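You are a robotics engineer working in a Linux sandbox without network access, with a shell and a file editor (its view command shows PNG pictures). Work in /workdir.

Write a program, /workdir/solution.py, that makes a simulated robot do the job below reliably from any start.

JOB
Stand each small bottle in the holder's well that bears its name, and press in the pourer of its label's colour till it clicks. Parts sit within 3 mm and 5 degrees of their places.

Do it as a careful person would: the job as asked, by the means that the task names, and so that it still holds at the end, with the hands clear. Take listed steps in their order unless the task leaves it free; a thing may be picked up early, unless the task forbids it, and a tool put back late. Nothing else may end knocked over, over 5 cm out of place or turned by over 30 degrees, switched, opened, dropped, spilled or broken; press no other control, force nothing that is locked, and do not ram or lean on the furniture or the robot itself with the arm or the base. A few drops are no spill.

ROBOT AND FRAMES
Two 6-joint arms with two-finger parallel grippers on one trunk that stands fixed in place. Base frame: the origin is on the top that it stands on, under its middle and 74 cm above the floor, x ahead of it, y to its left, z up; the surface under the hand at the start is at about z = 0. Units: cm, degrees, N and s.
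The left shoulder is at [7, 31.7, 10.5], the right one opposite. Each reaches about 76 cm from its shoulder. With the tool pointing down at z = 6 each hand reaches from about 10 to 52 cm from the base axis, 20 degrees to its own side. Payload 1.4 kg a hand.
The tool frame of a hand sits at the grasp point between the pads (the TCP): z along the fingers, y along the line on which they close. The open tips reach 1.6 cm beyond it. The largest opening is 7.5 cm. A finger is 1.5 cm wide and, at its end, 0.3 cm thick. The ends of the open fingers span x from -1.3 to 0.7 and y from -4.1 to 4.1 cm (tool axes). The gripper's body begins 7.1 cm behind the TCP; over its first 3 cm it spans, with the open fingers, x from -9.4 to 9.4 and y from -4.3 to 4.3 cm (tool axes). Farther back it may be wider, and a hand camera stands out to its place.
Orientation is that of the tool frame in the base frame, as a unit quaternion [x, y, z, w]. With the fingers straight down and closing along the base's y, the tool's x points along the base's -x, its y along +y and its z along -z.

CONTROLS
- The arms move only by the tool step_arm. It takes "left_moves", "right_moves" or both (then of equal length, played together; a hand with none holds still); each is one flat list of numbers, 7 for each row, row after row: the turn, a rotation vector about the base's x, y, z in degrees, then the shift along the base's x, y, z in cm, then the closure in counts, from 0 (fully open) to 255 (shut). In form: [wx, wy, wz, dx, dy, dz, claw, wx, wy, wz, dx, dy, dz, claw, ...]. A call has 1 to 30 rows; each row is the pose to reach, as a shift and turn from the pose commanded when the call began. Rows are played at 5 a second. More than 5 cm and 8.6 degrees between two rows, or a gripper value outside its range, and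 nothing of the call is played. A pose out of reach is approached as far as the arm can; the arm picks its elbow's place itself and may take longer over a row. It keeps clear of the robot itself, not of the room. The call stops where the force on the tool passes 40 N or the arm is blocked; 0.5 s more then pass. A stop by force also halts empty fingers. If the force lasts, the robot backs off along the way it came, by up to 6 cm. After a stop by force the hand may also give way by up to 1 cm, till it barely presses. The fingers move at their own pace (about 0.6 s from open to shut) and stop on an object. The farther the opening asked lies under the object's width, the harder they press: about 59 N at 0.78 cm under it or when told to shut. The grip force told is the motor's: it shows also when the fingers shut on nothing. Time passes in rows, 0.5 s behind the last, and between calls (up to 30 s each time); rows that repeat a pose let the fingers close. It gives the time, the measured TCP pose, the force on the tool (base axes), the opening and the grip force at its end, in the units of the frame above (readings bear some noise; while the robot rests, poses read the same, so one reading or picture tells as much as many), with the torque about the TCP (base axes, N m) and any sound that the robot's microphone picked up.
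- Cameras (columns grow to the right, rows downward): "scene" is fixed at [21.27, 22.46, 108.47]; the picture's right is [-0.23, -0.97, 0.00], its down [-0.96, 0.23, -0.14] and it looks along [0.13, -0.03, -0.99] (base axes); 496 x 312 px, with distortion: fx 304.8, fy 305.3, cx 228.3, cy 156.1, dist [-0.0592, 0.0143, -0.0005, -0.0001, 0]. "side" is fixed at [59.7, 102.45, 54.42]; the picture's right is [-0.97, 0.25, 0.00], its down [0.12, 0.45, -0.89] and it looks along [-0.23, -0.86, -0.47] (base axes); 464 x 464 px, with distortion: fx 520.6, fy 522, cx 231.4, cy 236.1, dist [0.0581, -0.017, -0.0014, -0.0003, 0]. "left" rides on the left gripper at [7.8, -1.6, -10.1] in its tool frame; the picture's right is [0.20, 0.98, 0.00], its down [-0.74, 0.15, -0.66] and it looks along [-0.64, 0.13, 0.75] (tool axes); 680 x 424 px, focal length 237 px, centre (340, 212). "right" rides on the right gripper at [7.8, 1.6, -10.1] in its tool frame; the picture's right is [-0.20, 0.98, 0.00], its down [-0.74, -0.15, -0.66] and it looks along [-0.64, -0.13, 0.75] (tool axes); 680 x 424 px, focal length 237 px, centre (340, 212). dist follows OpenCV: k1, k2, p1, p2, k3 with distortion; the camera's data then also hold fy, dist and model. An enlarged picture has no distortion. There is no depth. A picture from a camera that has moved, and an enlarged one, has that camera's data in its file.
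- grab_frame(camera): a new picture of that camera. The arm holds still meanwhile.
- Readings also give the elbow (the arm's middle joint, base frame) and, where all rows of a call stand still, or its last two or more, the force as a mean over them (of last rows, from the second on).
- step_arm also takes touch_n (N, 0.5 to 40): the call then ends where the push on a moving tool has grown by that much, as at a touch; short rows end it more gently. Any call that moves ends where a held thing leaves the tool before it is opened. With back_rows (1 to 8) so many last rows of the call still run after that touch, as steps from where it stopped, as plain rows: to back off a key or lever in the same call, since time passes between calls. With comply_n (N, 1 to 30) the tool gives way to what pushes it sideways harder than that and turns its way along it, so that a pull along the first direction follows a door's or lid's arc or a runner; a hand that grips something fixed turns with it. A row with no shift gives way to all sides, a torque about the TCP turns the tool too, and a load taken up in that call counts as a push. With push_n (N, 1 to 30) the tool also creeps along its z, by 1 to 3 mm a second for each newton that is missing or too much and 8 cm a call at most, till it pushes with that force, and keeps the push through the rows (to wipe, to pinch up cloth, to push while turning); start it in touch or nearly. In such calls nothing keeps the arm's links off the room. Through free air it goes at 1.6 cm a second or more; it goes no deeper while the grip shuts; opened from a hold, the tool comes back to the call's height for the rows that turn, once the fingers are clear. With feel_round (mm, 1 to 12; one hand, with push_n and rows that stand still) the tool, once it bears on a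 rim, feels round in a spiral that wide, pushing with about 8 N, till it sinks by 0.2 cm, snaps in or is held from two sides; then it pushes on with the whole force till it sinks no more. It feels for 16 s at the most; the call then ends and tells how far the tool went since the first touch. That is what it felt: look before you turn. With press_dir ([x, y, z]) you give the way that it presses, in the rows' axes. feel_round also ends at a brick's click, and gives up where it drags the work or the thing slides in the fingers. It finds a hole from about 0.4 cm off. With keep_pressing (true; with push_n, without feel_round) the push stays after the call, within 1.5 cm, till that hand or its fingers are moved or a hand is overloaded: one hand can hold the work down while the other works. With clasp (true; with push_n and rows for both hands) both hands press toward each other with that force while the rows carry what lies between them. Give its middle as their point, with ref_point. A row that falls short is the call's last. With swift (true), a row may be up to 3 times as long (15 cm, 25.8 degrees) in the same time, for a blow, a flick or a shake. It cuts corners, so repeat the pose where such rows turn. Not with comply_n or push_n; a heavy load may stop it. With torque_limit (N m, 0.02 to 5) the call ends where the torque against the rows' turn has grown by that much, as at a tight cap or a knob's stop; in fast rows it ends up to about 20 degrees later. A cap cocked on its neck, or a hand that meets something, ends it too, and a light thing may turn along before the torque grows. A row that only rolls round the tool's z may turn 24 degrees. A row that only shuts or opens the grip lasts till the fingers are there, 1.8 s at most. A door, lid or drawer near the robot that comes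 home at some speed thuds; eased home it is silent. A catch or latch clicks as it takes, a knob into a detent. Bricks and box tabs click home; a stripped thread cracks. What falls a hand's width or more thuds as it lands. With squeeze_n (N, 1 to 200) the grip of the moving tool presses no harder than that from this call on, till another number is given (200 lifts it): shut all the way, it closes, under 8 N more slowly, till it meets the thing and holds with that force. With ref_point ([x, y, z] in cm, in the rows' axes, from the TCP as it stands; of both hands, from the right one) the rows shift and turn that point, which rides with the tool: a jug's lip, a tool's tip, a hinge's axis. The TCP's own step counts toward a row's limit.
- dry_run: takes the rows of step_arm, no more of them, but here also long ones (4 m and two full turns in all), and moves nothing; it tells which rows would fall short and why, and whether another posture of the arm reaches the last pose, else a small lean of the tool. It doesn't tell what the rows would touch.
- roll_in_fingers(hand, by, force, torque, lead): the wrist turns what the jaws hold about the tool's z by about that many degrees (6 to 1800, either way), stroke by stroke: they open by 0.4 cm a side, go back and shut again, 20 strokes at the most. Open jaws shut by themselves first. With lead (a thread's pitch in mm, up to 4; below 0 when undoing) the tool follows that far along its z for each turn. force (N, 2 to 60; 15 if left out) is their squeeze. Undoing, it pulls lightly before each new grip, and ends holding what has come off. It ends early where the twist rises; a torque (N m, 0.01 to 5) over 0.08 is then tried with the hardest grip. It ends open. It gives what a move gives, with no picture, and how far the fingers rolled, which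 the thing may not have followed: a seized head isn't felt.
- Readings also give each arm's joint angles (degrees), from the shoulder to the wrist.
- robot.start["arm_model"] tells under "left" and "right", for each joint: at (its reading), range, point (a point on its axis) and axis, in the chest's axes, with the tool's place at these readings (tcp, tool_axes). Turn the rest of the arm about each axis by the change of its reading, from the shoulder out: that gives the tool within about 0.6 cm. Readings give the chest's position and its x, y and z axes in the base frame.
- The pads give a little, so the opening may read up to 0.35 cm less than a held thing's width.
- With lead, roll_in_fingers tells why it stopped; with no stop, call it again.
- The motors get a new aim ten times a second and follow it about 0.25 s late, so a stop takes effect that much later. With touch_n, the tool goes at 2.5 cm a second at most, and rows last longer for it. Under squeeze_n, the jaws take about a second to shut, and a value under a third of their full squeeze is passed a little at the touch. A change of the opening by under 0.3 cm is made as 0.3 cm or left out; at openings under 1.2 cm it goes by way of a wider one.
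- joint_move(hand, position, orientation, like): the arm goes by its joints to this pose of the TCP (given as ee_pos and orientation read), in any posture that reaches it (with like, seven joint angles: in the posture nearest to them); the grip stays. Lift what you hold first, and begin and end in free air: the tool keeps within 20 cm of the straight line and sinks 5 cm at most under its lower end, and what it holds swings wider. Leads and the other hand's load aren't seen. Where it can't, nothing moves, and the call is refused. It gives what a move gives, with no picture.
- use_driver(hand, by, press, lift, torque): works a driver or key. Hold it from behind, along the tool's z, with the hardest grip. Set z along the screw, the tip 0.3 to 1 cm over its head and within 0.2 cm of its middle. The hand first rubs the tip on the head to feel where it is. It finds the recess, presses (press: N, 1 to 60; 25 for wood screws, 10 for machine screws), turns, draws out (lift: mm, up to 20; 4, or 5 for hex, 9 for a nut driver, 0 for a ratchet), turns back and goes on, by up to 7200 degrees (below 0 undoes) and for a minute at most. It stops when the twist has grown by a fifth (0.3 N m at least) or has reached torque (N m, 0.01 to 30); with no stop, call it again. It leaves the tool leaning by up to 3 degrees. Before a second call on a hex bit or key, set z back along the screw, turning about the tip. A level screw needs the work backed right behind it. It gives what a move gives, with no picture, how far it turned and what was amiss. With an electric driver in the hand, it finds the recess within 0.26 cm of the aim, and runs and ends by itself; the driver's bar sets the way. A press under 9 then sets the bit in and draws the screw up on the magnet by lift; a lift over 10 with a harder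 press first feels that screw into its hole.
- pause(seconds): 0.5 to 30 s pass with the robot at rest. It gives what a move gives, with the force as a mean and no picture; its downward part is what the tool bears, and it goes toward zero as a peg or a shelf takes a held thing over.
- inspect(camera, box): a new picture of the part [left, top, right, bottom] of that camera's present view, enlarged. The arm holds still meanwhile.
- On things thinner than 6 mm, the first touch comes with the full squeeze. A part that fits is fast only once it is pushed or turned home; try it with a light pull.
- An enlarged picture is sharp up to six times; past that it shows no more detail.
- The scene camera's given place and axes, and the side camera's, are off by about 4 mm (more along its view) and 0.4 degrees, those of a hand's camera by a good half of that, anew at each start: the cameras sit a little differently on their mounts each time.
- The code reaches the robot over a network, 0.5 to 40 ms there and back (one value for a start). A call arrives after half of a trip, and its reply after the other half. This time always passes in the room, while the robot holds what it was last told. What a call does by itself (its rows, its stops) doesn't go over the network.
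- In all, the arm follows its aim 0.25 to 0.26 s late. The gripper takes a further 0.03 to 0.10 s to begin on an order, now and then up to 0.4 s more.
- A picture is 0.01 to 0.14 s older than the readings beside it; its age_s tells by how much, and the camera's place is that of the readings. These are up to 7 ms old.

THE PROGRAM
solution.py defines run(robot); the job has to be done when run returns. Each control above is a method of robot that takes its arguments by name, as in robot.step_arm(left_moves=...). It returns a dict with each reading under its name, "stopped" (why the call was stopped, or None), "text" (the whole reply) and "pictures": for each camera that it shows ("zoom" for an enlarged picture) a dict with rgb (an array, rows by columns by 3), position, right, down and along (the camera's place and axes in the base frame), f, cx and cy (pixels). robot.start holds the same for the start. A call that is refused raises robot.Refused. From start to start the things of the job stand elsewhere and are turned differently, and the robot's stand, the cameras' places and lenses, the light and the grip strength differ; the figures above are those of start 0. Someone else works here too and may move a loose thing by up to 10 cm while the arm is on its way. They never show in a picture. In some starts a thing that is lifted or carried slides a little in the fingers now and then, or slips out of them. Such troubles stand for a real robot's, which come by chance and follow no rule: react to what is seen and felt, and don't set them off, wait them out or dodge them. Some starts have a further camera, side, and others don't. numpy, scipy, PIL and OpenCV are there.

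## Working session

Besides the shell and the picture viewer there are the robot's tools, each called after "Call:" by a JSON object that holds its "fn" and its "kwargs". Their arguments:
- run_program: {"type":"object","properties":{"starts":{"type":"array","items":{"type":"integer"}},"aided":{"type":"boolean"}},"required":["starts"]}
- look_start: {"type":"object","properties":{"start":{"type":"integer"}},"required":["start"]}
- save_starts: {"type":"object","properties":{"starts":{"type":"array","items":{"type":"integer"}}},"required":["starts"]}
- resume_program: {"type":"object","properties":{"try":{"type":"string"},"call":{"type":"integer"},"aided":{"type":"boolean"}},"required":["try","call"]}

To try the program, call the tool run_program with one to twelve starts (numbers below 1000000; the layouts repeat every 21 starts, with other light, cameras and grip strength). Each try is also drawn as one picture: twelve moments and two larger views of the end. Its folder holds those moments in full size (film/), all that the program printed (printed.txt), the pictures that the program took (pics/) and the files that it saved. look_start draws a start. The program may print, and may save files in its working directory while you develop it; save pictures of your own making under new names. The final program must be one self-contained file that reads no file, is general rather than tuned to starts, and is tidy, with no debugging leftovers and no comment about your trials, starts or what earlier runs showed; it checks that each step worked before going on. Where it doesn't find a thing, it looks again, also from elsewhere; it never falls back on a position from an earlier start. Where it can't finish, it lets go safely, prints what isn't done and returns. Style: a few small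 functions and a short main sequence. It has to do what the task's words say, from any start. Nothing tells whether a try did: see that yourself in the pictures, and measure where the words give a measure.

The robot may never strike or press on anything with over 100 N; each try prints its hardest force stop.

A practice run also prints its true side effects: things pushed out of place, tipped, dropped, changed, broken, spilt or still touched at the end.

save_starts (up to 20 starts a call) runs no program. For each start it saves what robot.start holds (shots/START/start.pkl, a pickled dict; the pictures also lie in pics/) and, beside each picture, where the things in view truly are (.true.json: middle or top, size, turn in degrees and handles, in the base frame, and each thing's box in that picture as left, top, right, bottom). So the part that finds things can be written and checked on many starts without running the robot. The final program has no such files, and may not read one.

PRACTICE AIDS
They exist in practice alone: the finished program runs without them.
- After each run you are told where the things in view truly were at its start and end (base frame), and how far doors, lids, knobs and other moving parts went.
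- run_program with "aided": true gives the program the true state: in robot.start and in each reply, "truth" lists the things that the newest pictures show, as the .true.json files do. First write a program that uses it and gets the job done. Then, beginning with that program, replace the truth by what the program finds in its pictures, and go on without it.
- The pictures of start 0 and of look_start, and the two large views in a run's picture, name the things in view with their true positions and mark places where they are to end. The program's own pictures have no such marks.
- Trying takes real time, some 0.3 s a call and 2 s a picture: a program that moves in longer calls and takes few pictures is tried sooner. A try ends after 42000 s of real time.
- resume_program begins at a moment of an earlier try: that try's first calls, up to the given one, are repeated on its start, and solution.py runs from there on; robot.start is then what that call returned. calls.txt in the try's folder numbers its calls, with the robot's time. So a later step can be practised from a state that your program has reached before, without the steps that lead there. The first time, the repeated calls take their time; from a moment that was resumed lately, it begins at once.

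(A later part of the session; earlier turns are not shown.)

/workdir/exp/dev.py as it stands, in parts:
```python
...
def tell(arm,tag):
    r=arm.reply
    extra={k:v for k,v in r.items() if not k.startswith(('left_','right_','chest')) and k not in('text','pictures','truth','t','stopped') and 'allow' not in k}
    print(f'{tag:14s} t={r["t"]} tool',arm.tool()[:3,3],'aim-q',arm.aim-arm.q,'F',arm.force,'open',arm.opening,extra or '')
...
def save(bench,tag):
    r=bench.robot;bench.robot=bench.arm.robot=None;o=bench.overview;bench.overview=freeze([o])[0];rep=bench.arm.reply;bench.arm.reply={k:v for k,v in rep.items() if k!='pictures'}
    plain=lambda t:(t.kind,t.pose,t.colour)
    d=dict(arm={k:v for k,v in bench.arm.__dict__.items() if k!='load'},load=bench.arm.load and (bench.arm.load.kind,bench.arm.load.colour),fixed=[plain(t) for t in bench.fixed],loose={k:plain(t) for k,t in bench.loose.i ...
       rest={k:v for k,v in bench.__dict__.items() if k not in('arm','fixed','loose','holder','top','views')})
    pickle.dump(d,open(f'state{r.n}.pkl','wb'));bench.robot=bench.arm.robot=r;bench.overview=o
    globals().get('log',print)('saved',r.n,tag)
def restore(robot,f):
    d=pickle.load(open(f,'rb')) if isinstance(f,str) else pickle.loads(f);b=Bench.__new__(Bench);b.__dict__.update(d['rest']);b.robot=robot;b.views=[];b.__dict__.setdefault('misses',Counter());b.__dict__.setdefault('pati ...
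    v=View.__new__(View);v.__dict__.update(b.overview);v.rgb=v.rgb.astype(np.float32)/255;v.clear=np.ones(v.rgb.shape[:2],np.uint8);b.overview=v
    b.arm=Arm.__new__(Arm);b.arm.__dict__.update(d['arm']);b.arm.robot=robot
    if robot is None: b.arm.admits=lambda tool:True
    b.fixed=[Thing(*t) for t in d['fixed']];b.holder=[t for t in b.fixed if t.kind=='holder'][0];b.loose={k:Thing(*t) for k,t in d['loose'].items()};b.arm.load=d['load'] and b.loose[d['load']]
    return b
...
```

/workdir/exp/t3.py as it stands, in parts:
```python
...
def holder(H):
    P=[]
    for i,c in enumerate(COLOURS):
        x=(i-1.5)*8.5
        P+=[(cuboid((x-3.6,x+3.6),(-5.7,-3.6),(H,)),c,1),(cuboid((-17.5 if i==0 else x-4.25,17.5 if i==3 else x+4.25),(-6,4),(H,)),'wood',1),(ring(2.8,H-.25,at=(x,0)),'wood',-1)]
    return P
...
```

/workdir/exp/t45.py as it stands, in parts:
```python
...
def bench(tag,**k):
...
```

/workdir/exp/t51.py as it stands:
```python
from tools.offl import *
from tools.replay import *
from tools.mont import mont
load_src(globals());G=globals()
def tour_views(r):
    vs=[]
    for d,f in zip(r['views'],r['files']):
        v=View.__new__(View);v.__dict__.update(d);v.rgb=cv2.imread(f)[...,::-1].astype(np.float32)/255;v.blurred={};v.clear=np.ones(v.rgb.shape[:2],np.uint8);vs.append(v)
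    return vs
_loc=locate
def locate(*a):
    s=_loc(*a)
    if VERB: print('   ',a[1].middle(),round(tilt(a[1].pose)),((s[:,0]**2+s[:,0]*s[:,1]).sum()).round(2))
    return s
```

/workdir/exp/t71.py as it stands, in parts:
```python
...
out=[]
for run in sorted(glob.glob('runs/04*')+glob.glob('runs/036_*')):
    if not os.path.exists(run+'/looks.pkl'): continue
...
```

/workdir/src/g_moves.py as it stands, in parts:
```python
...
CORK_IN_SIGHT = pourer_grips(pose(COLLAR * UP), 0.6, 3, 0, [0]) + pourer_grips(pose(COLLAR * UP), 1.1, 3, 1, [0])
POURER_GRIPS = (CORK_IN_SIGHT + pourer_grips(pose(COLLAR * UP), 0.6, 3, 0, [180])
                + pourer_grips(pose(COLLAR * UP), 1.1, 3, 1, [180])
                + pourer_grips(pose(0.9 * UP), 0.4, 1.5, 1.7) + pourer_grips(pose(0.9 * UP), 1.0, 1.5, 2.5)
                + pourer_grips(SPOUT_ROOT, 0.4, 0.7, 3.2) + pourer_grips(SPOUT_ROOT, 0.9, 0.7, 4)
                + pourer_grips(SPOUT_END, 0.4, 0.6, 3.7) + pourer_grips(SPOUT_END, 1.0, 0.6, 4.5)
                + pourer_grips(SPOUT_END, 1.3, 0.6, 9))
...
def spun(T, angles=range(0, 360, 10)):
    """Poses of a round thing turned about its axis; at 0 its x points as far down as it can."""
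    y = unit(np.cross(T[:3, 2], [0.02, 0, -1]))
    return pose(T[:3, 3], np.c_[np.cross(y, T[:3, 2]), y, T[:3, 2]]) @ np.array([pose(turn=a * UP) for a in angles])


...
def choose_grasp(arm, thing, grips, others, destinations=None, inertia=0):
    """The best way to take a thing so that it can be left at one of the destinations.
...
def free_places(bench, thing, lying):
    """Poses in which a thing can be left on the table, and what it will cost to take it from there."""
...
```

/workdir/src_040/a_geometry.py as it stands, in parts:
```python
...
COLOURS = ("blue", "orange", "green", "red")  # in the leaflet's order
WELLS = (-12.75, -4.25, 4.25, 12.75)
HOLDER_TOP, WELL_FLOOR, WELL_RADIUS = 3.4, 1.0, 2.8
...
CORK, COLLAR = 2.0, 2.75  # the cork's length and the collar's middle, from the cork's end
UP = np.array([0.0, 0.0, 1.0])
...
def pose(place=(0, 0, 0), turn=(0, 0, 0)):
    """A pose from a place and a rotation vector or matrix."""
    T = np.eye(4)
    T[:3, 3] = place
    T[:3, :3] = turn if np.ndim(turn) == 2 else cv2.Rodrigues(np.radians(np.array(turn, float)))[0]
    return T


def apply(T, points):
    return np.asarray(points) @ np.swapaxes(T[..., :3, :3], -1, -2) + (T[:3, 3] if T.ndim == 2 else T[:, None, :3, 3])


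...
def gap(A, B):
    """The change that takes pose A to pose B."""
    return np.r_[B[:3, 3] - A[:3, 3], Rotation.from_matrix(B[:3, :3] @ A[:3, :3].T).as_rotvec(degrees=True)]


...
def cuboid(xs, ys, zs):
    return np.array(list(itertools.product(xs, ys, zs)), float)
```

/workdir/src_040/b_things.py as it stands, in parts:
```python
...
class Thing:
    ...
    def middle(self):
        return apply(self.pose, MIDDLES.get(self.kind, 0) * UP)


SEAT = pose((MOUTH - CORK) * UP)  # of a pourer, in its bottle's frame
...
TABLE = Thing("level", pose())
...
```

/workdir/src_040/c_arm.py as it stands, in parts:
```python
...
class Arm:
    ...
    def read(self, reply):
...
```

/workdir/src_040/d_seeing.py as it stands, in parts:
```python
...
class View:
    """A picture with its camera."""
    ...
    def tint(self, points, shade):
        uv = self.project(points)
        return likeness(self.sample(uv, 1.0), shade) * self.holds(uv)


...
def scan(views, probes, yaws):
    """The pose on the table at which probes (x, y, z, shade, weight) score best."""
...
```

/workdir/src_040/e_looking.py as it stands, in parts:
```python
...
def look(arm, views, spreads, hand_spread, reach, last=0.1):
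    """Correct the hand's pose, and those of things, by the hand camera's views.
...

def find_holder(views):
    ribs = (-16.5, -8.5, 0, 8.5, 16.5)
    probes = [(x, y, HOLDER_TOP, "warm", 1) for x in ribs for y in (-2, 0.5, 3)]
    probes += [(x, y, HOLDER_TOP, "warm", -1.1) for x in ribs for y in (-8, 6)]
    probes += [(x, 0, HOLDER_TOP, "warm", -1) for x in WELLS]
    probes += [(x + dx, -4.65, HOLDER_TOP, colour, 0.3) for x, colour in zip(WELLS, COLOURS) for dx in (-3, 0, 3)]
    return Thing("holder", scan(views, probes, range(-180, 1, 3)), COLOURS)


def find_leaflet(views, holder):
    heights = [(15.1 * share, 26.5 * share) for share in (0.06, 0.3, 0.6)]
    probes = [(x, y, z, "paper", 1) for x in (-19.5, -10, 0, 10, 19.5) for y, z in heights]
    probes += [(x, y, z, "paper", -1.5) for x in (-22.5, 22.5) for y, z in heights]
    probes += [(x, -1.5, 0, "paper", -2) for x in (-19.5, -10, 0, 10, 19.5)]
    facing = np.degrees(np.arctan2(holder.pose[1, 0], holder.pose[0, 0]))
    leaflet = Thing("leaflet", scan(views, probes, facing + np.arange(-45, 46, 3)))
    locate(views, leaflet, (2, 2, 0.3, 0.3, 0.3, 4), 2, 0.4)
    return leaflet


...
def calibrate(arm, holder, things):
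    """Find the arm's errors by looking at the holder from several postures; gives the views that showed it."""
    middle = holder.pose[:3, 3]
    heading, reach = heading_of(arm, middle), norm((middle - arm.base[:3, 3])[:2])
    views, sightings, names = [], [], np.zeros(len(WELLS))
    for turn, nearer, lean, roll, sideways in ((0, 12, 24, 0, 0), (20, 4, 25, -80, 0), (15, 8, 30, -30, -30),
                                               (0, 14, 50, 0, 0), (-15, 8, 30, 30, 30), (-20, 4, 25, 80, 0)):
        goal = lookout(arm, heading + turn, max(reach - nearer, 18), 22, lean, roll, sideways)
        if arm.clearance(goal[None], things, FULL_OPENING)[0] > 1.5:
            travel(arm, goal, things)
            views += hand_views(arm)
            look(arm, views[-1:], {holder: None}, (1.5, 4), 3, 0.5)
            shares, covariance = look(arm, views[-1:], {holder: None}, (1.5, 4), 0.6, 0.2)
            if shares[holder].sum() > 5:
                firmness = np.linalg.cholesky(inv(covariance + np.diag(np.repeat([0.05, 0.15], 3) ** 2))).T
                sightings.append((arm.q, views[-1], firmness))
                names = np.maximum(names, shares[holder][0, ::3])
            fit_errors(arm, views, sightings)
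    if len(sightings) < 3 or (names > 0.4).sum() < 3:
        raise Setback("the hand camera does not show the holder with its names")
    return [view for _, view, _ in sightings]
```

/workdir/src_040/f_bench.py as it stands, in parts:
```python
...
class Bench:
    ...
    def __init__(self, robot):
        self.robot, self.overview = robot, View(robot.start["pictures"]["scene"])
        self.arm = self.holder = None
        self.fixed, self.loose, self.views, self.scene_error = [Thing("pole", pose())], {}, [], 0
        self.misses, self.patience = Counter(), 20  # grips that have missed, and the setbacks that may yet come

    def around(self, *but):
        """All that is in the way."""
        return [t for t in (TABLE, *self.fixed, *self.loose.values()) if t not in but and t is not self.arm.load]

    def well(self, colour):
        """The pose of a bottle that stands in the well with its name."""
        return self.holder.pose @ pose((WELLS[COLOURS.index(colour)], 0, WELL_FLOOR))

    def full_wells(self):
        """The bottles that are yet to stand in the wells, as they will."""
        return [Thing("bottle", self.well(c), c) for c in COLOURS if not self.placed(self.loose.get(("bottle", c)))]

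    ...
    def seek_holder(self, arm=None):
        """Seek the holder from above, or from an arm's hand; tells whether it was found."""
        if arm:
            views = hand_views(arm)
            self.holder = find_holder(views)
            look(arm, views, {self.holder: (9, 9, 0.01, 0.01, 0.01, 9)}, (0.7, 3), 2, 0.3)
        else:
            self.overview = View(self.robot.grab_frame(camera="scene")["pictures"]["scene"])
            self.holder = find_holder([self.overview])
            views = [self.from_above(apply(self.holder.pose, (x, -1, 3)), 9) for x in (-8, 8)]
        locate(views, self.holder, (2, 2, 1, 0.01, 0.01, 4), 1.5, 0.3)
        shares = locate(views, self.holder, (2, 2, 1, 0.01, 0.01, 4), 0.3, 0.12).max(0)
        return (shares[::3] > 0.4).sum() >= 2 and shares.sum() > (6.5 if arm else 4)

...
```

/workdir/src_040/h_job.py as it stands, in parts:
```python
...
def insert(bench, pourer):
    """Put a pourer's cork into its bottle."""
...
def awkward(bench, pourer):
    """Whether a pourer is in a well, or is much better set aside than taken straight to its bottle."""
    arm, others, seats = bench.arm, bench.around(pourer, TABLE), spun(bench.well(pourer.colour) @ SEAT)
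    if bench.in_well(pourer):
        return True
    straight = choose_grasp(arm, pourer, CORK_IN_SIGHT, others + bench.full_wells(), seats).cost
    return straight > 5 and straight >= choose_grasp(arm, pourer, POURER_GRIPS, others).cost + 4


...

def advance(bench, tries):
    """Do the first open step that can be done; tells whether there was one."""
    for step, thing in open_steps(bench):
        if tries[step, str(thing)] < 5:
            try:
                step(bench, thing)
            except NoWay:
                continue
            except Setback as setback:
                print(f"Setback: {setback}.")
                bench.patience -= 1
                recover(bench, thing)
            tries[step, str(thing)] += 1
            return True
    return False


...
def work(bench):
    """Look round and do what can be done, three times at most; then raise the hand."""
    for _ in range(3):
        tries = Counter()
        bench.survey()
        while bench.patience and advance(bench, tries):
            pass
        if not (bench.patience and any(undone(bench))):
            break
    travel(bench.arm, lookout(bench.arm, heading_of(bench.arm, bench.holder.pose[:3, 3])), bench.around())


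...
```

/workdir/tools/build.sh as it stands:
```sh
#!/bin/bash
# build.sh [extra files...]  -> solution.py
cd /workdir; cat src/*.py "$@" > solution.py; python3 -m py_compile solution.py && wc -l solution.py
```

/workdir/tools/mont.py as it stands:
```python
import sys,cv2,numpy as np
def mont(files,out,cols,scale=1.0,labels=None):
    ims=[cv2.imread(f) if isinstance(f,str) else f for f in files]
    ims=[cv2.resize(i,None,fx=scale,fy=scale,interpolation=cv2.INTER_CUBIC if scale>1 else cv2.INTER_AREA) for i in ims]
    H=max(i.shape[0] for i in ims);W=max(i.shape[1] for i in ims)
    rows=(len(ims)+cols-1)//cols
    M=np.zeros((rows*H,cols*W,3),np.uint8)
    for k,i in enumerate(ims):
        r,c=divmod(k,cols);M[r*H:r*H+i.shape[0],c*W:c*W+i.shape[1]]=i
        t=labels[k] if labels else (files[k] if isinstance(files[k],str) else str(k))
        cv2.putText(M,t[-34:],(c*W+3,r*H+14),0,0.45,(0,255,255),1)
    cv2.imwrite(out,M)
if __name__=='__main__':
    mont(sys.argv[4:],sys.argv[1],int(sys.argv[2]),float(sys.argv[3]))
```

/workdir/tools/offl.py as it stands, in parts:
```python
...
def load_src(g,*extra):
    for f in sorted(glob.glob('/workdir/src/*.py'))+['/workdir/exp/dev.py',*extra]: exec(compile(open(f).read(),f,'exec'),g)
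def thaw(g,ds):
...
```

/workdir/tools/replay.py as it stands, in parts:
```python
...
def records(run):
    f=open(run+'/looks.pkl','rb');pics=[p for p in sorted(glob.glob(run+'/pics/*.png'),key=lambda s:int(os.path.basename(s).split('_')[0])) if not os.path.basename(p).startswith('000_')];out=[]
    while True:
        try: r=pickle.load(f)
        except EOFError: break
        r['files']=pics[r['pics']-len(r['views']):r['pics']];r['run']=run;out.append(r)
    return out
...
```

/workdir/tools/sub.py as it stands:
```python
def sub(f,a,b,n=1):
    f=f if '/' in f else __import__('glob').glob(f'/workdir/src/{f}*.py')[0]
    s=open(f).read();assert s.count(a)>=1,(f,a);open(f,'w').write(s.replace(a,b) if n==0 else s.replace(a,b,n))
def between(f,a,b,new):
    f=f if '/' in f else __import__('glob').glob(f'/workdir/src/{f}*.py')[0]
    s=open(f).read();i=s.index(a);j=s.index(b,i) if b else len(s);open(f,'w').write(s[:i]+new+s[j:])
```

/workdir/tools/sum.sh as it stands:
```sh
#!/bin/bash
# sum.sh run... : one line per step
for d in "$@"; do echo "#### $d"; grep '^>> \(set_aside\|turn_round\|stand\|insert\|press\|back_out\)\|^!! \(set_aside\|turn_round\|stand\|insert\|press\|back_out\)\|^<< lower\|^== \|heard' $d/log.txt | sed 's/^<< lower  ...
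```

```bash
cd /workdir; python3 - <<'E'
exec(open('exp/t51.py').read().split('_loc=locate')[0])
b=restore(None,f'runs/041_start105/state190.pkl');p=b.loose['pourer','red'];arm=b.arm
others,seats=b.around(p,TABLE),spun(b.well('red')@SEAT)
print(p.pose, [(str(t),t.middle().round(1)) for t in others])
for g in CORK_IN_SIGHT[:11]:
    print(g.cost,choose_grasp(arm,p,[g],others+b.full_wells())[0],choose_grasp(arm,p,[g],others+b.full_wells(),seats)[0])
pl,c=free_places(b,p,True)
for T,x in zip(pl[::24],c[::24]): print(apply(T,COLLAR*UP),T[:3,2],round(x,1))
E
```

```text
[[ 0.24  0.92 -0.3  35.15]
 [ 0.08  0.29  0.95 39.34]
 [ 0.97 -0.26 -0.01  1.53]
 [ 0.    0.    0.    1.  ]] [('None pole', array([0., 0., 0.])), ("('blue', 'orange', 'green', 'red') holder", array([32.3, 22.9,  0. ])), ('None arm', array([  6., -30.,   0.])), ('None leaflet', array([48.8, 12.2,  0.1])), ('None block', array([23.3, 31.8, -0. ])), ('blue bottle', array([64.1, 37.8,  6. ])), ('orange bottle', array([22.1, 46.3,  6. ])), ('green bottle', array([14.6, -3.4,  6. ])), ('red bottle', array([35.5, 12.1,  6. ])), ('blue pourer', array([38.3, 50.4,  1.5])), ('orange pourer', array([29.7, 49.6,  1.6])), ('green pourer', array([53.8, 40.6,  1.5]))]
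0.0 6.21370389660441 8.063177425077463
1.0 inf inf
0.75 inf inf
0.5 inf inf
0.25 inf inf
0.25 1.5826330359898464 inf
0.5 3.3385473057728676 inf
0.75 inf inf
1.0 inf inf
1.25 inf inf
1.5 inf inf
[30.22  3.83  1.5 ] [-0.67 -0.74  0.  ] 5.7
[44.88 48.44  1.5 ] [ 0.51 -0.86  0.  ] 9.9
[44.99 22.98  1.5 ] [-0.09 -1.    0.  ] 10.4
[47.1  25.11  1.5 ] [-0.03 -1.    0.  ] 11.3
[28.09  5.94  1.5 ] [-0.68 -0.74  0.  ] 11.9
[49.21 27.24  1.5 ] [ 0.02 -1.    0.  ] 13.7
[34.3  42.03  1.5 ] [-0.31  0.95  0.  ] 6.1
[21.75 -0.45  1.5 ] [0.92 0.38 0.  ] 6.2
[ 19.67 -11.07   1.5 ] [0.97 0.23 0.  ] 7.0
[ 17.56 -13.2    1.5 ] [0.98 0.17 0.  ] 7.9
[42.89 16.61  1.5 ] [0.42 0.91 0.  ] 9.8
[44.9  44.19  1.5 ] [-0.26  0.97  0.  ] 10.5
```

```bash
cd /workdir; ls -d runs/041_*; ls runs/041_start112 | head; tools/sum.sh runs/041_start114 runs/041_start123; for s in 114 123; do tail -n 6 runs/041_start$s/log.txt | cut -c1-300; ls runs/041_start$s | grep -v '^d[0-9]\|^state'; cat runs/041_start$s/printed.txt; ls -la --time-style=full-iso runs/041_start$s/log.txt; done
```

```text
runs/041_start105
runs/041_start114
runs/041_start115
runs/041_start116
runs/041_start117
runs/041_start118
runs/041_start119
runs/041_start120
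runs/041_start121
runs/041_start122
runs/041_start123
#### runs/041_start114
 [survey 76s] | set_aside orangeP 1.00 | set_aside greenP 0.95 | stand blueB 2.96 | stand orangeB 2.94 | stand greenB 3.02 | stand redB 3.03 | insert blueP 2.44 | press blueP 'snap' | insert orangeP
#### runs/041_start123
 [survey 57s] | set_aside blueP 0.99 | set_aside greenP 0.80 | set_aside redP 0.89 | set_aside redP 0.89 | stand blueB !!the blueB or its place is not seen | back_out | set_aside blueB 0.35 [survey 33s] | stand blueB !!the arm was stopped: stopped in row 10 (left hand): the held thing left the tool; the commanded pose is now | back_out [survey 31s] | stand blueB 3.01 | stand orangeB 2.88
349 t=488.8 n7 held [ 30.38 -13.67  12.88] aim-q [-0.29  0.08  0.97 -1.    0.04  0.68] F [ 1.1 -0.6  1.7] op 2.89 
350 t=490.7 n7 held [ 30.24 -13.71  13.18] aim-q [-0.3  -0.74  0.78  0.51  0.01  0.59] F [1.5 0.3 0.7] op 2.89 
 look d065 hand [ 0.12 -0.11  0.01 -0.03 -0.04 -0.01] | h 0.0  | po [0.5  0.97] [-0.04  0.    0.08 -0.03 -0.53  0.04] | bo [0.67 0.65] [-0.03  0.02 -0.   -0.03 -0.02 -0.  ]
353 t=493.1 n8 held [ 30.2  -13.75  13.29] aim-q [-0.18 -0.17  0.4   0.72  0.01 -0.73] F [ 0.5 -0.4  1. ] op 2.86 
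354 t=495.2 n8 held [ 30.23 -13.77  13.13] aim-q [-0.02  0.21  0.39  0.64  0.42  0.5 ] F [-0.2 -0.4  0.3] op 2.86 
355 t=497.3 n8 held [ 30.16 -13.57  13.1 ] aim-q [-0.19 -0.1   0.39 -1.    0.29 -0.7 ] F [ 0.  -0.1 -1.1] op 2.86 
log.txt
looks.pkl
pics
printed.txt
solution.py
-rw-r--r-- 1 agent agent 34079 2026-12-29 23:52:01.914472352 +0000 runs/041_start114/log.txt
<< lower 16.4s 2.8838983026468545
357 t=514.2 n4 held [42.93 19.66  1.16] aim-q [ 0.22  0.06 -0.34  0.09 -0.09 -0.12] F [ 0.56 -0.36  2.08] op 5.3 
 look d075 hand [ 0.11  0.02 -0.   -0.07  0.12 -0.05] | h 8.2  | bo [0.89 0.62] [-0.01 -0.01  0.01  0.04  0.01 -0.03]
>> let_go
360 t=515.6 n3 held [43.04 19.66  1.15] aim-q [ 0.15 -0.04 -0.3   0.12 -0.12 -0.21] F [-0.06 -0.08 -0.35] op 5.3 
361 t=517.3 n5 held [43.35 19.56  7.89] aim-q [ 0.29 -0.04 -0.26  0.06 -0.2  -0.22] F [-0.7   0.26 -0.4 ] op 7.5 
log.txt
looks.pkl
pics
printed.txt
solution.py
Setback: the blue bottle or its place is not seen.
Setback: the arm was stopped: stopped in row 10 (left hand): the held thing left the tool; the commanded pose is now the measured one.
-rw-r--r-- 1 agent agent 33551 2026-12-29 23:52:01.922472352 +0000 runs/041_start123/log.txtls: cannot access 'runs/041_start112': No such file or directory
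```

```bash
cd /workdir; n=$(grep -n '^>> stand blue' runs/041_start123/log.txt | head -1 | cut -d: -f1); sed -n "$n,+62p" runs/041_start123/log.txt | cut -c1-220
```

```text
>> stand blue bottle
saved 180 stand
>> take blue bottle
>> reach_for blue bottle
181 t=250.6 n5 held [36.01  2.49  8.18] aim-q [ 0.33 -1.42 -0.67  0.75 -0.81 -0.44] F [ 0.08 -0.63 -1.2 ] op 7.5 
182 t=255.3 n20 held [66.23 26.93 10.68] aim-q [-0.41  1.68 -0.28  1.24  1.11 -0.79] F [-0.3  1.2  0.7] op 7.5 
 look d040 hand [ 0.03 -0.01  0.17 -0.32 -0.08 -0.03] | h 0.0  | bb [0.96 1.  ] [-0.22  0.1  -0.    0.53  0.03  0.  ]
185 t=257.2 n5 held [66.19 26.82 10.84] aim-q [-0.35  1.63 -0.27  1.06  0.93 -0.69] F [-1.02  0.36  0.54] op 4.6 
186 t=259.0 n6 held [65.89 28.6  15.25] aim-q [ 0.29 -1.4  -0.78  1.47 -0.72 -0.88] F [ 0.7 -0.1 -0.6] op 4.6 
 look d041 hand [-0.01 -0.05 -0.24  0.01 -0.03 -0.  ] | h 0.0  | bb [0.8 0.6] [ 0.09  0.35  0.   -0.06  0.18 -0.  ]
189 t=261.7 n10 held [70.43 29.03 11.91] aim-q [ 0.37  1.18 -0.73  0.78 -0.78 -0.66] F [-4.8 -0.2 -1.2] op 4.6 
190 t=263.6 n7 held [70.53 29.05 12.45] aim-q [ 0.3   1.11 -0.05 -0.   -0.47 -0.58] F [-3.2 -1.3  0.1] op 4.6 
 look d042 hand [ 0.04  0.02  0.32 -0.08  0.27 -0.08] | h 0.0  | bb [0.89 0.93] [ 0.   -0.01 -0.    0.14 -0.49  0.01]
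193 t=265.9 n8 held [70.81 29.42 12.72] aim-q [ 0.25  1.14  0.5  -0.92  0.96  0.55] F [ 1.  -0.6  0.9] op 4.6 
194 t=267.8 n7 held [70.66 29.52 11.94] aim-q [ 0.21  1.16 -0.49  0.02  0.65  0.59] F [ 1.2 -0.1  1.1] op 4.6 
195 t=269.9 n8 held [70.48 29.31 11.67] aim-q [ 0.19  1.07 -0.96  1.2  -0.41 -0.55] F [-2.3 -0.4 -0.4] op 4.6 
196 t=271.8 n7 held [70.5  29.34 11.9 ] aim-q [ 0.18  1.02 -1.03  1.05 -0.31 -0.71] F [-3.5 -0.9 -1.3] op 4.6 
197 t=274.4 n10 held [72.15 29.62 10.68] aim-q [ 0.18  1.89 -1.79  0.14  0.87  0.67] F [-4.5  0.4 -0.3] op 4.6 
198 t=276.7 n9 held [72.72 29.63 10.31] aim-q [ 0.18  1.42  0.07 -0.76  0.77  0.56] F [0.  0.  2.2] op 4.6 
199 t=278.8 n8 held [72.75 29.66 10.85] aim-q [ 0.16  1.29 -1.34  1.01  0.76  0.57] F [-5.2 -0.2 -1.2] op 4.6 
<< reach_for 20.3s (2.5, 2.8)
200 t=280.6 n5 held [72.74 29.69 10.95] aim-q [ 0.13  1.2  -0.85  0.49  0.75  0.47] F [-5.26  0.44 -0.17] op 2.37 
201 t=283.3 n11 held [73.08 29.79  4.53] aim-q [ 0.12  0.52 -2.19 -1.67  0.75  0.37] F [-6.2  0.  -3.3] op 2.37 
<< take 24.5s 
>> bring
202 t=287.0 n15 held [49.32 25.69  6.  ] aim-q [-0.24 -1.82 -0.13 -2.03 -0.47 -0.49] F [ 2.4 -0.5 -2.5] op 2.37 
<< bring 3.5s 
>> feed ('blue', 'orange', 'green', 'red') holder
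>> line_up ('blue', 'orange', 'green', 'red') holder
 look d043 hand [-0. -0.  0.  0.  0.  0.] | h 0.0  | bb [0.95 0.84] [ 0.04  0.02  0.03 -0.03  0.46 -0.11]
 look d044 hand [ 0.  0.  0. -0. -0.  0.] | h 0.0  | bb [0.96 0.85] [ 0.    0.    0.    0.03  0.03 -0.01]
!! line_up the blue bottle or its place is not seen
!! feed the blue bottle or its place is not seen
!! stand the blue bottle or its place is not seen
>> back_out
saved 206 back_out
207 t=289.4 n8 held [49.95 25.55  9.06] aim-q [-0.13 -2.01 -2.07 -1.65 -0.36 -0.49] F [-0.4  0.5 -5.2] op 2.37 
>> set_aside blue bottle
saved 207 set_aside
>> bring
208 t=296.6 n28 held [ 18.98 -17.13   2.6 ] aim-q [-0.18  0.06  0.   -4.29  0.89  0.43] F [ 0.3  0.6 -1.3] op 2.37 
<< bring 6.6s 
 look d045 hand [ 0.  0. -0.  0.  0.  0.] | h 0.0  | bb [0.85 0.76] [-0.01  0.02  0.02 -0.16 -0.14 -0.04]
211 t=298.2 n5 held [ 19.25 -17.43   1.19] aim-q [ 0.1   0.16  0.54 -4.69 -0.2  -0.44] F [-0.5  0.1 -1.4] op 2.37 
>> lower
212 t=300.1 n7 held [ 19.07 -17.59   0.69] aim-q [ 0.24  0.24  0.12 -3.69 -0.19  0.67] F [-0.3 -0.1 -1. ] op 2.37 
213 t=302.1 n7 held [ 19.19 -17.68   0.69] aim-q [ 0.11  0.72  0.04 -3.3  -0.1  -0.77] F [-1.2  1.4 -0.1] op 2.37 
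214 t=304.0 n7 held [ 19.27 -17.92   0.64] aim-q [ 0.08  0.98  0.04 -2.6   0.02 -0.58] F [-1.5  1.4  1.4] op 2.37 
<< lower 5.1s 0.3566147322147868
>> let_go
215 t=305.3 n4 held [ 19.29 -17.9    0.65] aim-q [ 0.04  0.14 -0.29  0.34  0.01 -0.  ] F [-0.63  0.5   0.01] op 2.37 
216 t=307.1 n5 held [ 19.22 -17.74  11.66] aim-q [ 0.02  0.14 -0.25  0.3   0.03 -0.01] F [-0.31  0.59 -0.13] op 4.58 
217 t=309.4 n9 held [ 16.54 -10.86  14.87] aim-q [-0.3  -0.98  0.49  1.38  0.63  0.38] F [ 0.5 -1.4  0.6] op 4.58 
 look d046 hand [-0.    0.05 -0.51  0.4  -0.07  0.03] | h 0.0  | bb [0.86 0.72] [-0.02 -0.23  0.01 -0.35  0.2  -0.  ]
<< let_go 7.4s 
<< set_aside 22.4s 
<< back_out 24.5s 
220 t=313.6 n17 held [16.29 10.95 24.31] aim-q [ 0.64 -0.05 -1.19  1.14 -1.04  0.32] F [-0.7 -0.8 -1.7] op 4.58 
 look d047 hand [ 0.02 -0.01 -0.04  0.21 -0.18 -0.08] | h 6.8 
224 t=317.1 n14 held [19.92 12.6  24.09] aim-q [-0.34  0.37 -0.73 -0.86  0.66 -1.08] F [-0.3  1.8 -2.5] op 4.58 
 look d048 hand [-0.22  0.03 -0.14  0.43  0.1   0.37] | h 9.9 
226 t=320.7 n14 held [26.69 22.06 23.91] aim-q [-0.02 -0.63  0.53 -0.67 -0.37  0.96] F [ 1.1 -0.1  1.2] op 4.58 
 look d049 hand [ 0.07 -0.08  0.04  0.08 -0.25  0.09] | h 9.4 
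```

```bash
cd /workdir; ls runs/041_start116/pics | head -12; cat runs/041_start116/pics/$(ls runs/041_start116/pics | grep json | sed -n 2p); echo; cat exp/t51.py | head -40; grep -n "COLOURS" src/*.py | cut -c1-150
```

```text
000_left.json
000_left.png
000_right.json
000_right.png
000_scene.json
000_scene.png
000_side.json
000_side.png
006_scene.json
006_scene.png
007_zoom.json
007_zoom.png
{"position": [32.18, -28.0, 22.41], "right": [0.2102, 0.9777, 0.0045], "down": [0.7497, -0.1641, 0.6412], "along": [0.6276, -0.1314, -0.7674], "f": 237.0, "cx": 340.0, "cy": 212.0, "age_s": 0.125}
from tools.offl import *
from tools.replay import *
from tools.mont import mont
load_src(globals());G=globals()
def tour_views(r):
    vs=[]
    for d,f in zip(r['views'],r['files']):
        v=View.__new__(View);v.__dict__.update(d);v.rgb=cv2.imread(f)[...,::-1].astype(np.float32)/255;v.blurred={};v.clear=np.ones(v.rgb.shape[:2],np.uint8);vs.append(v)
    return vs
_loc=locate
def locate(*a):
    s=_loc(*a)
    if VERB: print('   ',a[1].middle(),round(tilt(a[1].pose)),((s[:,0]**2+s[:,0]*s[:,1]).sum()).round(2))
    return s
src/a_geometry.py:17:COLOURS = ("blue", "orange", "green", "red")  # in the leaflet's order
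src/e_looking.py:66:    probes += [(x + dx, -4.65, HOLDER_TOP, colour, 0.3) for x, colour in zip(WELLS, COLOURS) for dx in (-3, 0, 3)]
src/e_looking.py:67:    return Thing("holder", scan(views, probes, range(-180, 1, 3)), COLOURS)
src/f_bench.py:20:        return self.holder.pose @ pose((WELLS[COLOURS.index(colour)], 0, WELL_FLOOR))
src/f_bench.py:24:        return [Thing("bottle", self.well(c), c) for c in COLOURS if not self.placed(self.loose.get(("bottle", c)))]
src/f_bench.py:26:    def in_well(self, thing, colours=COLOURS):
src/f_bench.py:106:            for kind, colour in [("block", None), *itertools.product(("bottle", "pourer"), COLOURS)]:
src/h_job.py:149:    for colour in COLOURS:
```

```bash
cd /workdir; python3 - <<'E'
import sys;sys.path.insert(0,'tools')
from sub import *
between('e','def find_holder(views):','def find_leaflet','''def read_names(views, place):
    """The names on a holder, well by well. A name has the same colour there as on its bottle's label."""
    spots = apply(place, [cuboid(x + np.arange(-3, 4), np.arange(-6, -3, 0.5), [HOLDER_TOP]) for x in WELLS])
    tints = {colour: sum(view.tint(spots, colour) for view in views).mean(1) for colour in COLOURS}
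    return max(itertools.permutations(COLOURS), key=lambda order: np.trace([tints[colour] for colour in order]))


def find_holder(views):
    ribs = (-16.5, -8.5, 0, 8.5, 16.5)
    probes = [(x, y, HOLDER_TOP, "warm", 1) for x in ribs for y in (-2, 0.5, 3)]
    probes += [(x, y, HOLDER_TOP, "warm", -1.1) for x in ribs for y in (-8, 6)]
    probes += [(x, 0, HOLDER_TOP, "warm", -1) for x in WELLS]
    probes += [(x + dx, -4.65, HOLDER_TOP, colour, 0.3) for x in WELLS for colour in COLOURS for dx in (-3, 0, 3)]
    place = scan(views, probes, range(-180, 1, 3))
    return Thing("holder", place, read_names(views, place))


''')
sub('f','WELLS[COLOURS.index(colour)]','WELLS[self.holder.colour.index(colour)]')
sub('f','''        locate(views, self.holder, (2, 2, 1, 0.01, 0.01, 4), 1.5, 0.3)
''','''        locate(views, self.holder, (2, 2, 1, 0.01, 0.01, 4), 1.5, 0.3)
        self.holder.colour = read_names(views, self.holder.pose)
''')
sub('f','''        self.misses, self.patience = Counter(), 20  # grips that have missed, and the setbacks that may yet come
''','''        self.tries, self.misses = Counter(), Counter()  # of steps, and of grips
        self.patience = 20  # the setbacks that may yet come
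''')
sub('h','''    return straight > 5 and straight >= choose_grasp(arm, pourer, POURER_GRIPS, others).cost + 4''','''    return (straight > 5 + 3 * bench.tries[set_aside, str(pourer)]
            and straight >= choose_grasp(arm, pourer, POURER_GRIPS, others).cost + 4)''')
sub('h','def advance(bench, tries):','def advance(bench):')
sub('h','if tries[step','if bench.tries[step')
sub('h','            tries[step, str(thing)] += 1','            bench.tries[step, str(thing)] += 1')
sub('h','''        tries = Counter()
''','''        bench.tries.clear()
''')
sub('h','advance(bench, tries):','advance(bench):')
sub('/workdir/exp/dev.py',"b.__dict__.setdefault('misses',Counter())","b.__dict__.setdefault('misses',Counter());b.tries=Counter()")
sub('/workdir/exp/dev.py',"'holder','top','views')","'holder','top','views','tries')")
E
cat > exp/t72.py <<'E'
exec(open('exp/t51.py').read().split('_loc=locate')[0])
import glob,json
def V(f):
    d=json.load(open(f[:-4]+'.json'));d['rgb']=cv2.imread(f)[...,::-1];return View(d)
bad=0;n=0
for run in sorted(glob.glob('runs/04*')+glob.glob('runs/03[56]_*')):
    fs=sorted(glob.glob(run+'/pics/*.png'));sc=[f for f in fs if f.endswith('scene.png') and '000_' not in f]
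    if not sc: continue
    i=fs.index(sc[0]);ov=V(fs[i]);zs=[V(f) for f in fs[i+1:i+3]]
    h=find_holder([ov]);p0=h.pose.copy();c0=h.colour
    locate(zs,h,(2,2,1,.01,.01,4),1.5,.3);c1=read_names(zs,h.pose)
    sh=locate(zs,h,(2,2,1,.01,.01,4),.3,.12).max(0)
    spots = apply(h.pose, [cuboid(x + np.arange(-3, 4), np.arange(-6, -3, 0.5), [HOLDER_TOP]) for x in WELLS])
    t={c: sum(v.tint(spots,c) for v in zs).mean(1) for c in COLOURS}
    s=sorted((np.trace([t[c] for c in o]) for o in itertools.permutations(COLOURS)))[::-1]
    n+=1;print(run[5:],c0==COLOURS,c1==COLOURS,gap(p0,h.pose)[[0,1,5]].round(1),round(sh.sum(),1),round(s[0]-s[1],2))
for d in sorted(glob.glob('shots/*/start.pkl'),key=lambda s:int(s.split('/')[1])):
    st=pickle.load(open(d,'rb'));ov=View(st['pictures']['scene']);h=find_holder([ov]);print(d.split('/')[1],h.colour==COLOURS,h.pose[:2,3],end='; ')
E
python3 - < exp/t72.py
```

```text
035_start56 True True [-0.5 -0.5 -0.1] 10.6 1.05
035_start66 True True [0.4 0.9 0.5] 8.1 0.12
035_start77 True True [ 0.  -0.6 -0.1] 10.4 0.98
035_start80 True True [1.  0.3 0.3] 9.9 0.92
035_start81 True True [-0.2  0.2  0.2] 10.1 0.94
035_start82 True True [ 0.5  0.5 -0.1] 10.2 0.99
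035_start84 True True [-0.   0.5  0.1] 9.8 0.78
035_start85 True True [ 0.2  0.  -3.4] 10.0 0.94
035_start86 True True [ 0.2  0.3 -0.2] 10.4 1.0
035_start87 True True [ 0.  -0.1  0.2] 9.9 0.88
035_start89 True True [-0.5  0.2 -0.1] 9.6 0.68
035_start90 True True [ 0.2 -0.5 -0.2] 10.6 1.06
036_start100 True True [-0.4  0.   0.3] 10.1 0.94
036_start79 True True [ 0.4  0.8 -0. ] 10.2 0.96
036_start85 True True [ 0.2  0.  -3.4] 10.0 0.94
036_start92 True True [-0.1  0.2  0.2] 10.0 0.97
036_start93 True True [-0.1 -0.5 -0.1] 10.2 0.95
036_start94 True True [0.6 0.5 0.2] 10.2 1.03
036_start95 True True [ 0.  -0.4  0. ] 10.2 0.91
036_start96 False True [0. 0. 0.] 0.0 0.0
036_start97 True True [-0.2  0.2  0.3] 10.1 0.86
036_start98 True True [-0.1 -0.3  0.1] 10.3 0.98
036_start99 True True [-0.9  0.  -0.4] 10.6 1.06
040_start101 True True [ 0.2 -0.6  0.2] 10.0 0.96
040_start102 True True [-0.4  0.3 -0.2] 9.9 0.91
040_start103 True True [-0.3  0.2 -0.6] 10.6 1.03
040_start105 True True [ 0.3 -1.1  0.2] 10.1 0.7
040_start106 True True [1.1 1.  0.1] 9.9 0.97
040_start107 True True [-0.6 -0.2  0.1] 10.6 1.01
040_start108 True True [-0.4  0.1 -0. ] 10.1 0.86
040_start110 True True [-0.4  0.1 -0.3] 10.4 0.96
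040_start111 True True [-0.1 -0.7 -2.9] 10.4 1.04
040_start113 True True [-0.1 -0.2 -0.1] 10.1 0.96
040_start96 False True [0. 0. 0.] 0.0 0.0
040_start98 True True [-0.1 -0.3  0.1] 10.3 0.98
041_start105 True True [ 0.3 -1.1  0.2] 10.1 0.7
041_start114 True True [0.3 0.4 0.2] 10.1 0.96
041_start115 True True [ 0.2 -0.4 -0.2] 10.1 1.0
041_start116 True True [-0.2  0.2  0.3] 9.7 0.56
041_start117 True True [ 1.3  0.4 -0.1] 8.9 0.72
041_start118 True True [-0.1 -0.3  0.1] 10.6 1.01
041_start119 True True [-0.6 -0.6 -0.2] 10.0 0.96
041_start120 True True [-0.   0.3 -0.3] 10.3 0.98
041_start121 True True [0.6 0.7 0.1] 10.1 0.9
041_start122 True True [ 0.3  0.6 -0.3] 9.9 0.94
041_start123 True True [ 1.1 -0.3  0.4] 9.8 0.93
0 True [33. 23.]; 1 True [ 39. -18.]; 2 False [19. 28.]; 3 True [ 32. -10.]; 5 False [ 40. -21.]; 6 False [ 34. -11.]; 8 True [ 36. -20.]; 9 False [ 27. -11.]; 10 True [ 36. -14.]; 11 True [ 41. -15.]; 12 False [26. -5.]; 13 False [25. -8.]; 14 True [ 35. -19.]; 15 True [ 36. -25.]; 16 False [31. -7.]; 17 True [ 35. -20.]; 18 True [25. 29.]; 19 True [ 36. -20.]; 21 True [32. 23.]; 22 True [ 40. -18.]; 23 False [18. 29.]; 24 True [ 34. -10.]; 26 True [ 39. -21.]; 27 True [ 40. -16.]; 28 True [ 32. -11.]; 29 False [ 30. -15.]; 30 True [ 32. -16.]; 31 True [ 36. -14.]; 32 False [ 56. -13.]; 33 False [28. -4.]; 34 False [25. -7.]; 35 False [82.  3.]; 36 True [ 40. -16.]; 37 True [ 37. -13.]; 38 True [ 37. -20.]; 39 False [34. 11.]; 
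```

```bash
cd /workdir; ls runs/035_start66/pics/*.png | sed -n 5,9p; ls runs/040_start96/pics/*.png | sed -n 5,12p; python3 tools/mont.py v/m.jpg 3 1.0 $(ls runs/035_start66/pics/*.png | sed -n 5,7p) $(ls runs/040_start96/pics/*.png | sed -n 5,10p)
```

```text
runs/035_start66/pics/006_scene.png
runs/035_start66/pics/007_zoom.png
runs/035_start66/pics/008_zoom.png
runs/035_start66/pics/010_right.png
runs/035_start66/pics/013_right.png
runs/040_start96/pics/006_scene.png
runs/040_start96/pics/007_zoom.png
runs/040_start96/pics/008_zoom.png
runs/040_start96/pics/012_scene.png
runs/040_start96/pics/013_zoom.png
runs/040_start96/pics/014_zoom.png
runs/040_start96/pics/018_left.png
runs/040_start96/pics/022_right.png
```

View /workdir/v/m.jpg

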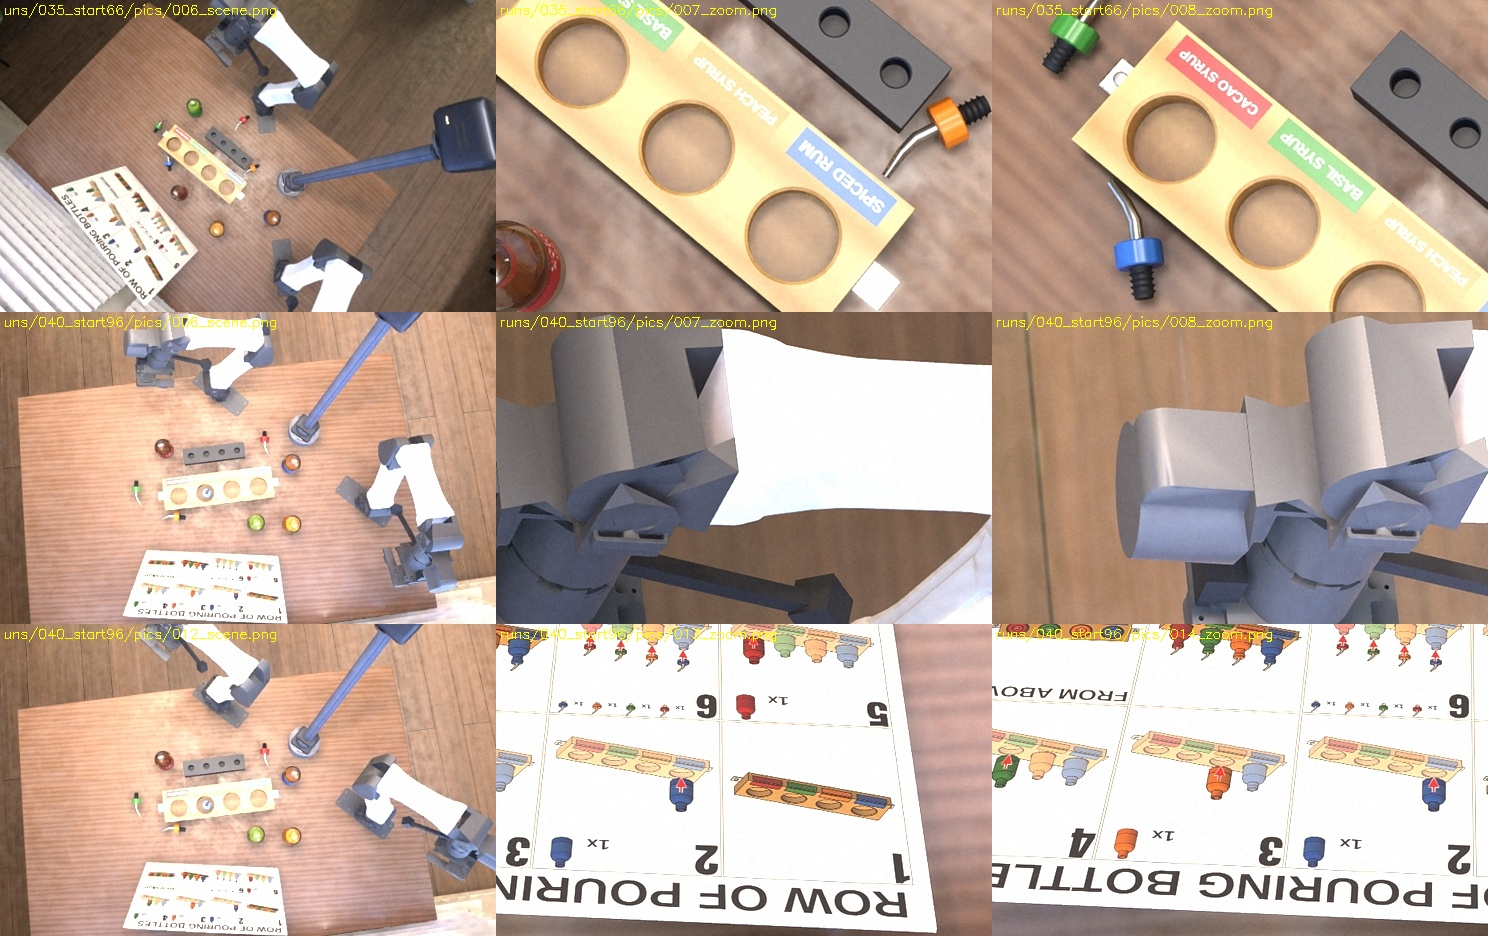

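```bash
cd /workdir; python3 - <<'E'
import sys;sys.path.insert(0,'tools')
from sub import *
sub('e','''            look(arm, views[-1:], {holder: None}, (1.5, 4), 3, 0.5)
''','''            look(arm, views[-1:], {holder: None}, (1.5, 4), 3, 0.5)
            holder.colour = read_names(views, holder.pose)
''')
sub('e','"""Find the arm\'s errors by looking at the holder from several postures; gives the views that showed it."""','"""Look at the holder from several postures, for its names and the arm\'s errors; gives the views that showed it."""')
E
cat > exp/t73.py <<'E'
exec(open('exp/t51.py').read().split('_loc=locate')[0])
import glob,json
out=[]
for run in sorted(glob.glob('runs/04*')+glob.glob('runs/03[56]_*')):
    if not os.path.exists(run+'/looks.pkl'): continue
    for r in records(run):
        if r['by']=='tour':
            vs=[v for v in tour_views(r) if v.pose[2,3]<60];T=[p for k,p,c in r['fixed'] if k=='holder'][0]
            spots = apply(T, [cuboid(x + np.arange(-3, 4), np.arange(-6, -3, 0.5), [HOLDER_TOP]) for x in WELLS])
            t={c: sum(v.tint(spots,c) for v in vs).mean(1) for c in COLOURS}
            s=sorted((np.trace([t[c] for c in o]) for o in itertools.permutations(COLOURS)))[::-1]
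            out.append((round(s[0]-s[1],1),read_names(vs,T)==COLOURS,sum(read_names([v],T)==COLOURS for v in vs),len(vs),run[5:]));break
print(len(out),sorted(out)[:8],all(o[1] for o in out))
E
python3 - < exp/t73.py
```

```text
46 [(np.float32(1.8), True, 7, 7, '040_start111'), (np.float32(2.5), True, 7, 8, '035_start77'), (np.float32(2.6), True, 6, 8, '041_start115'), (np.float32(2.6), True, 7, 8, '041_start121'), (np.float32(2.7), True, 7, 8, '041_start116'), (np.float32(2.7), True, 8, 8, '035_start84'), (np.float32(2.9), True, 7, 7, '035_start81'), (np.float32(2.9), True, 7, 7, '041_start123')] True
```

```bash
cd /workdir; tools/build.sh exp/dev.py exp/trace.py; awk 'length>120{print FILENAME": "FNR}' src/*.py; rm -rf runs/035_* runs/037_*
```

```text
1627 solution.py
```

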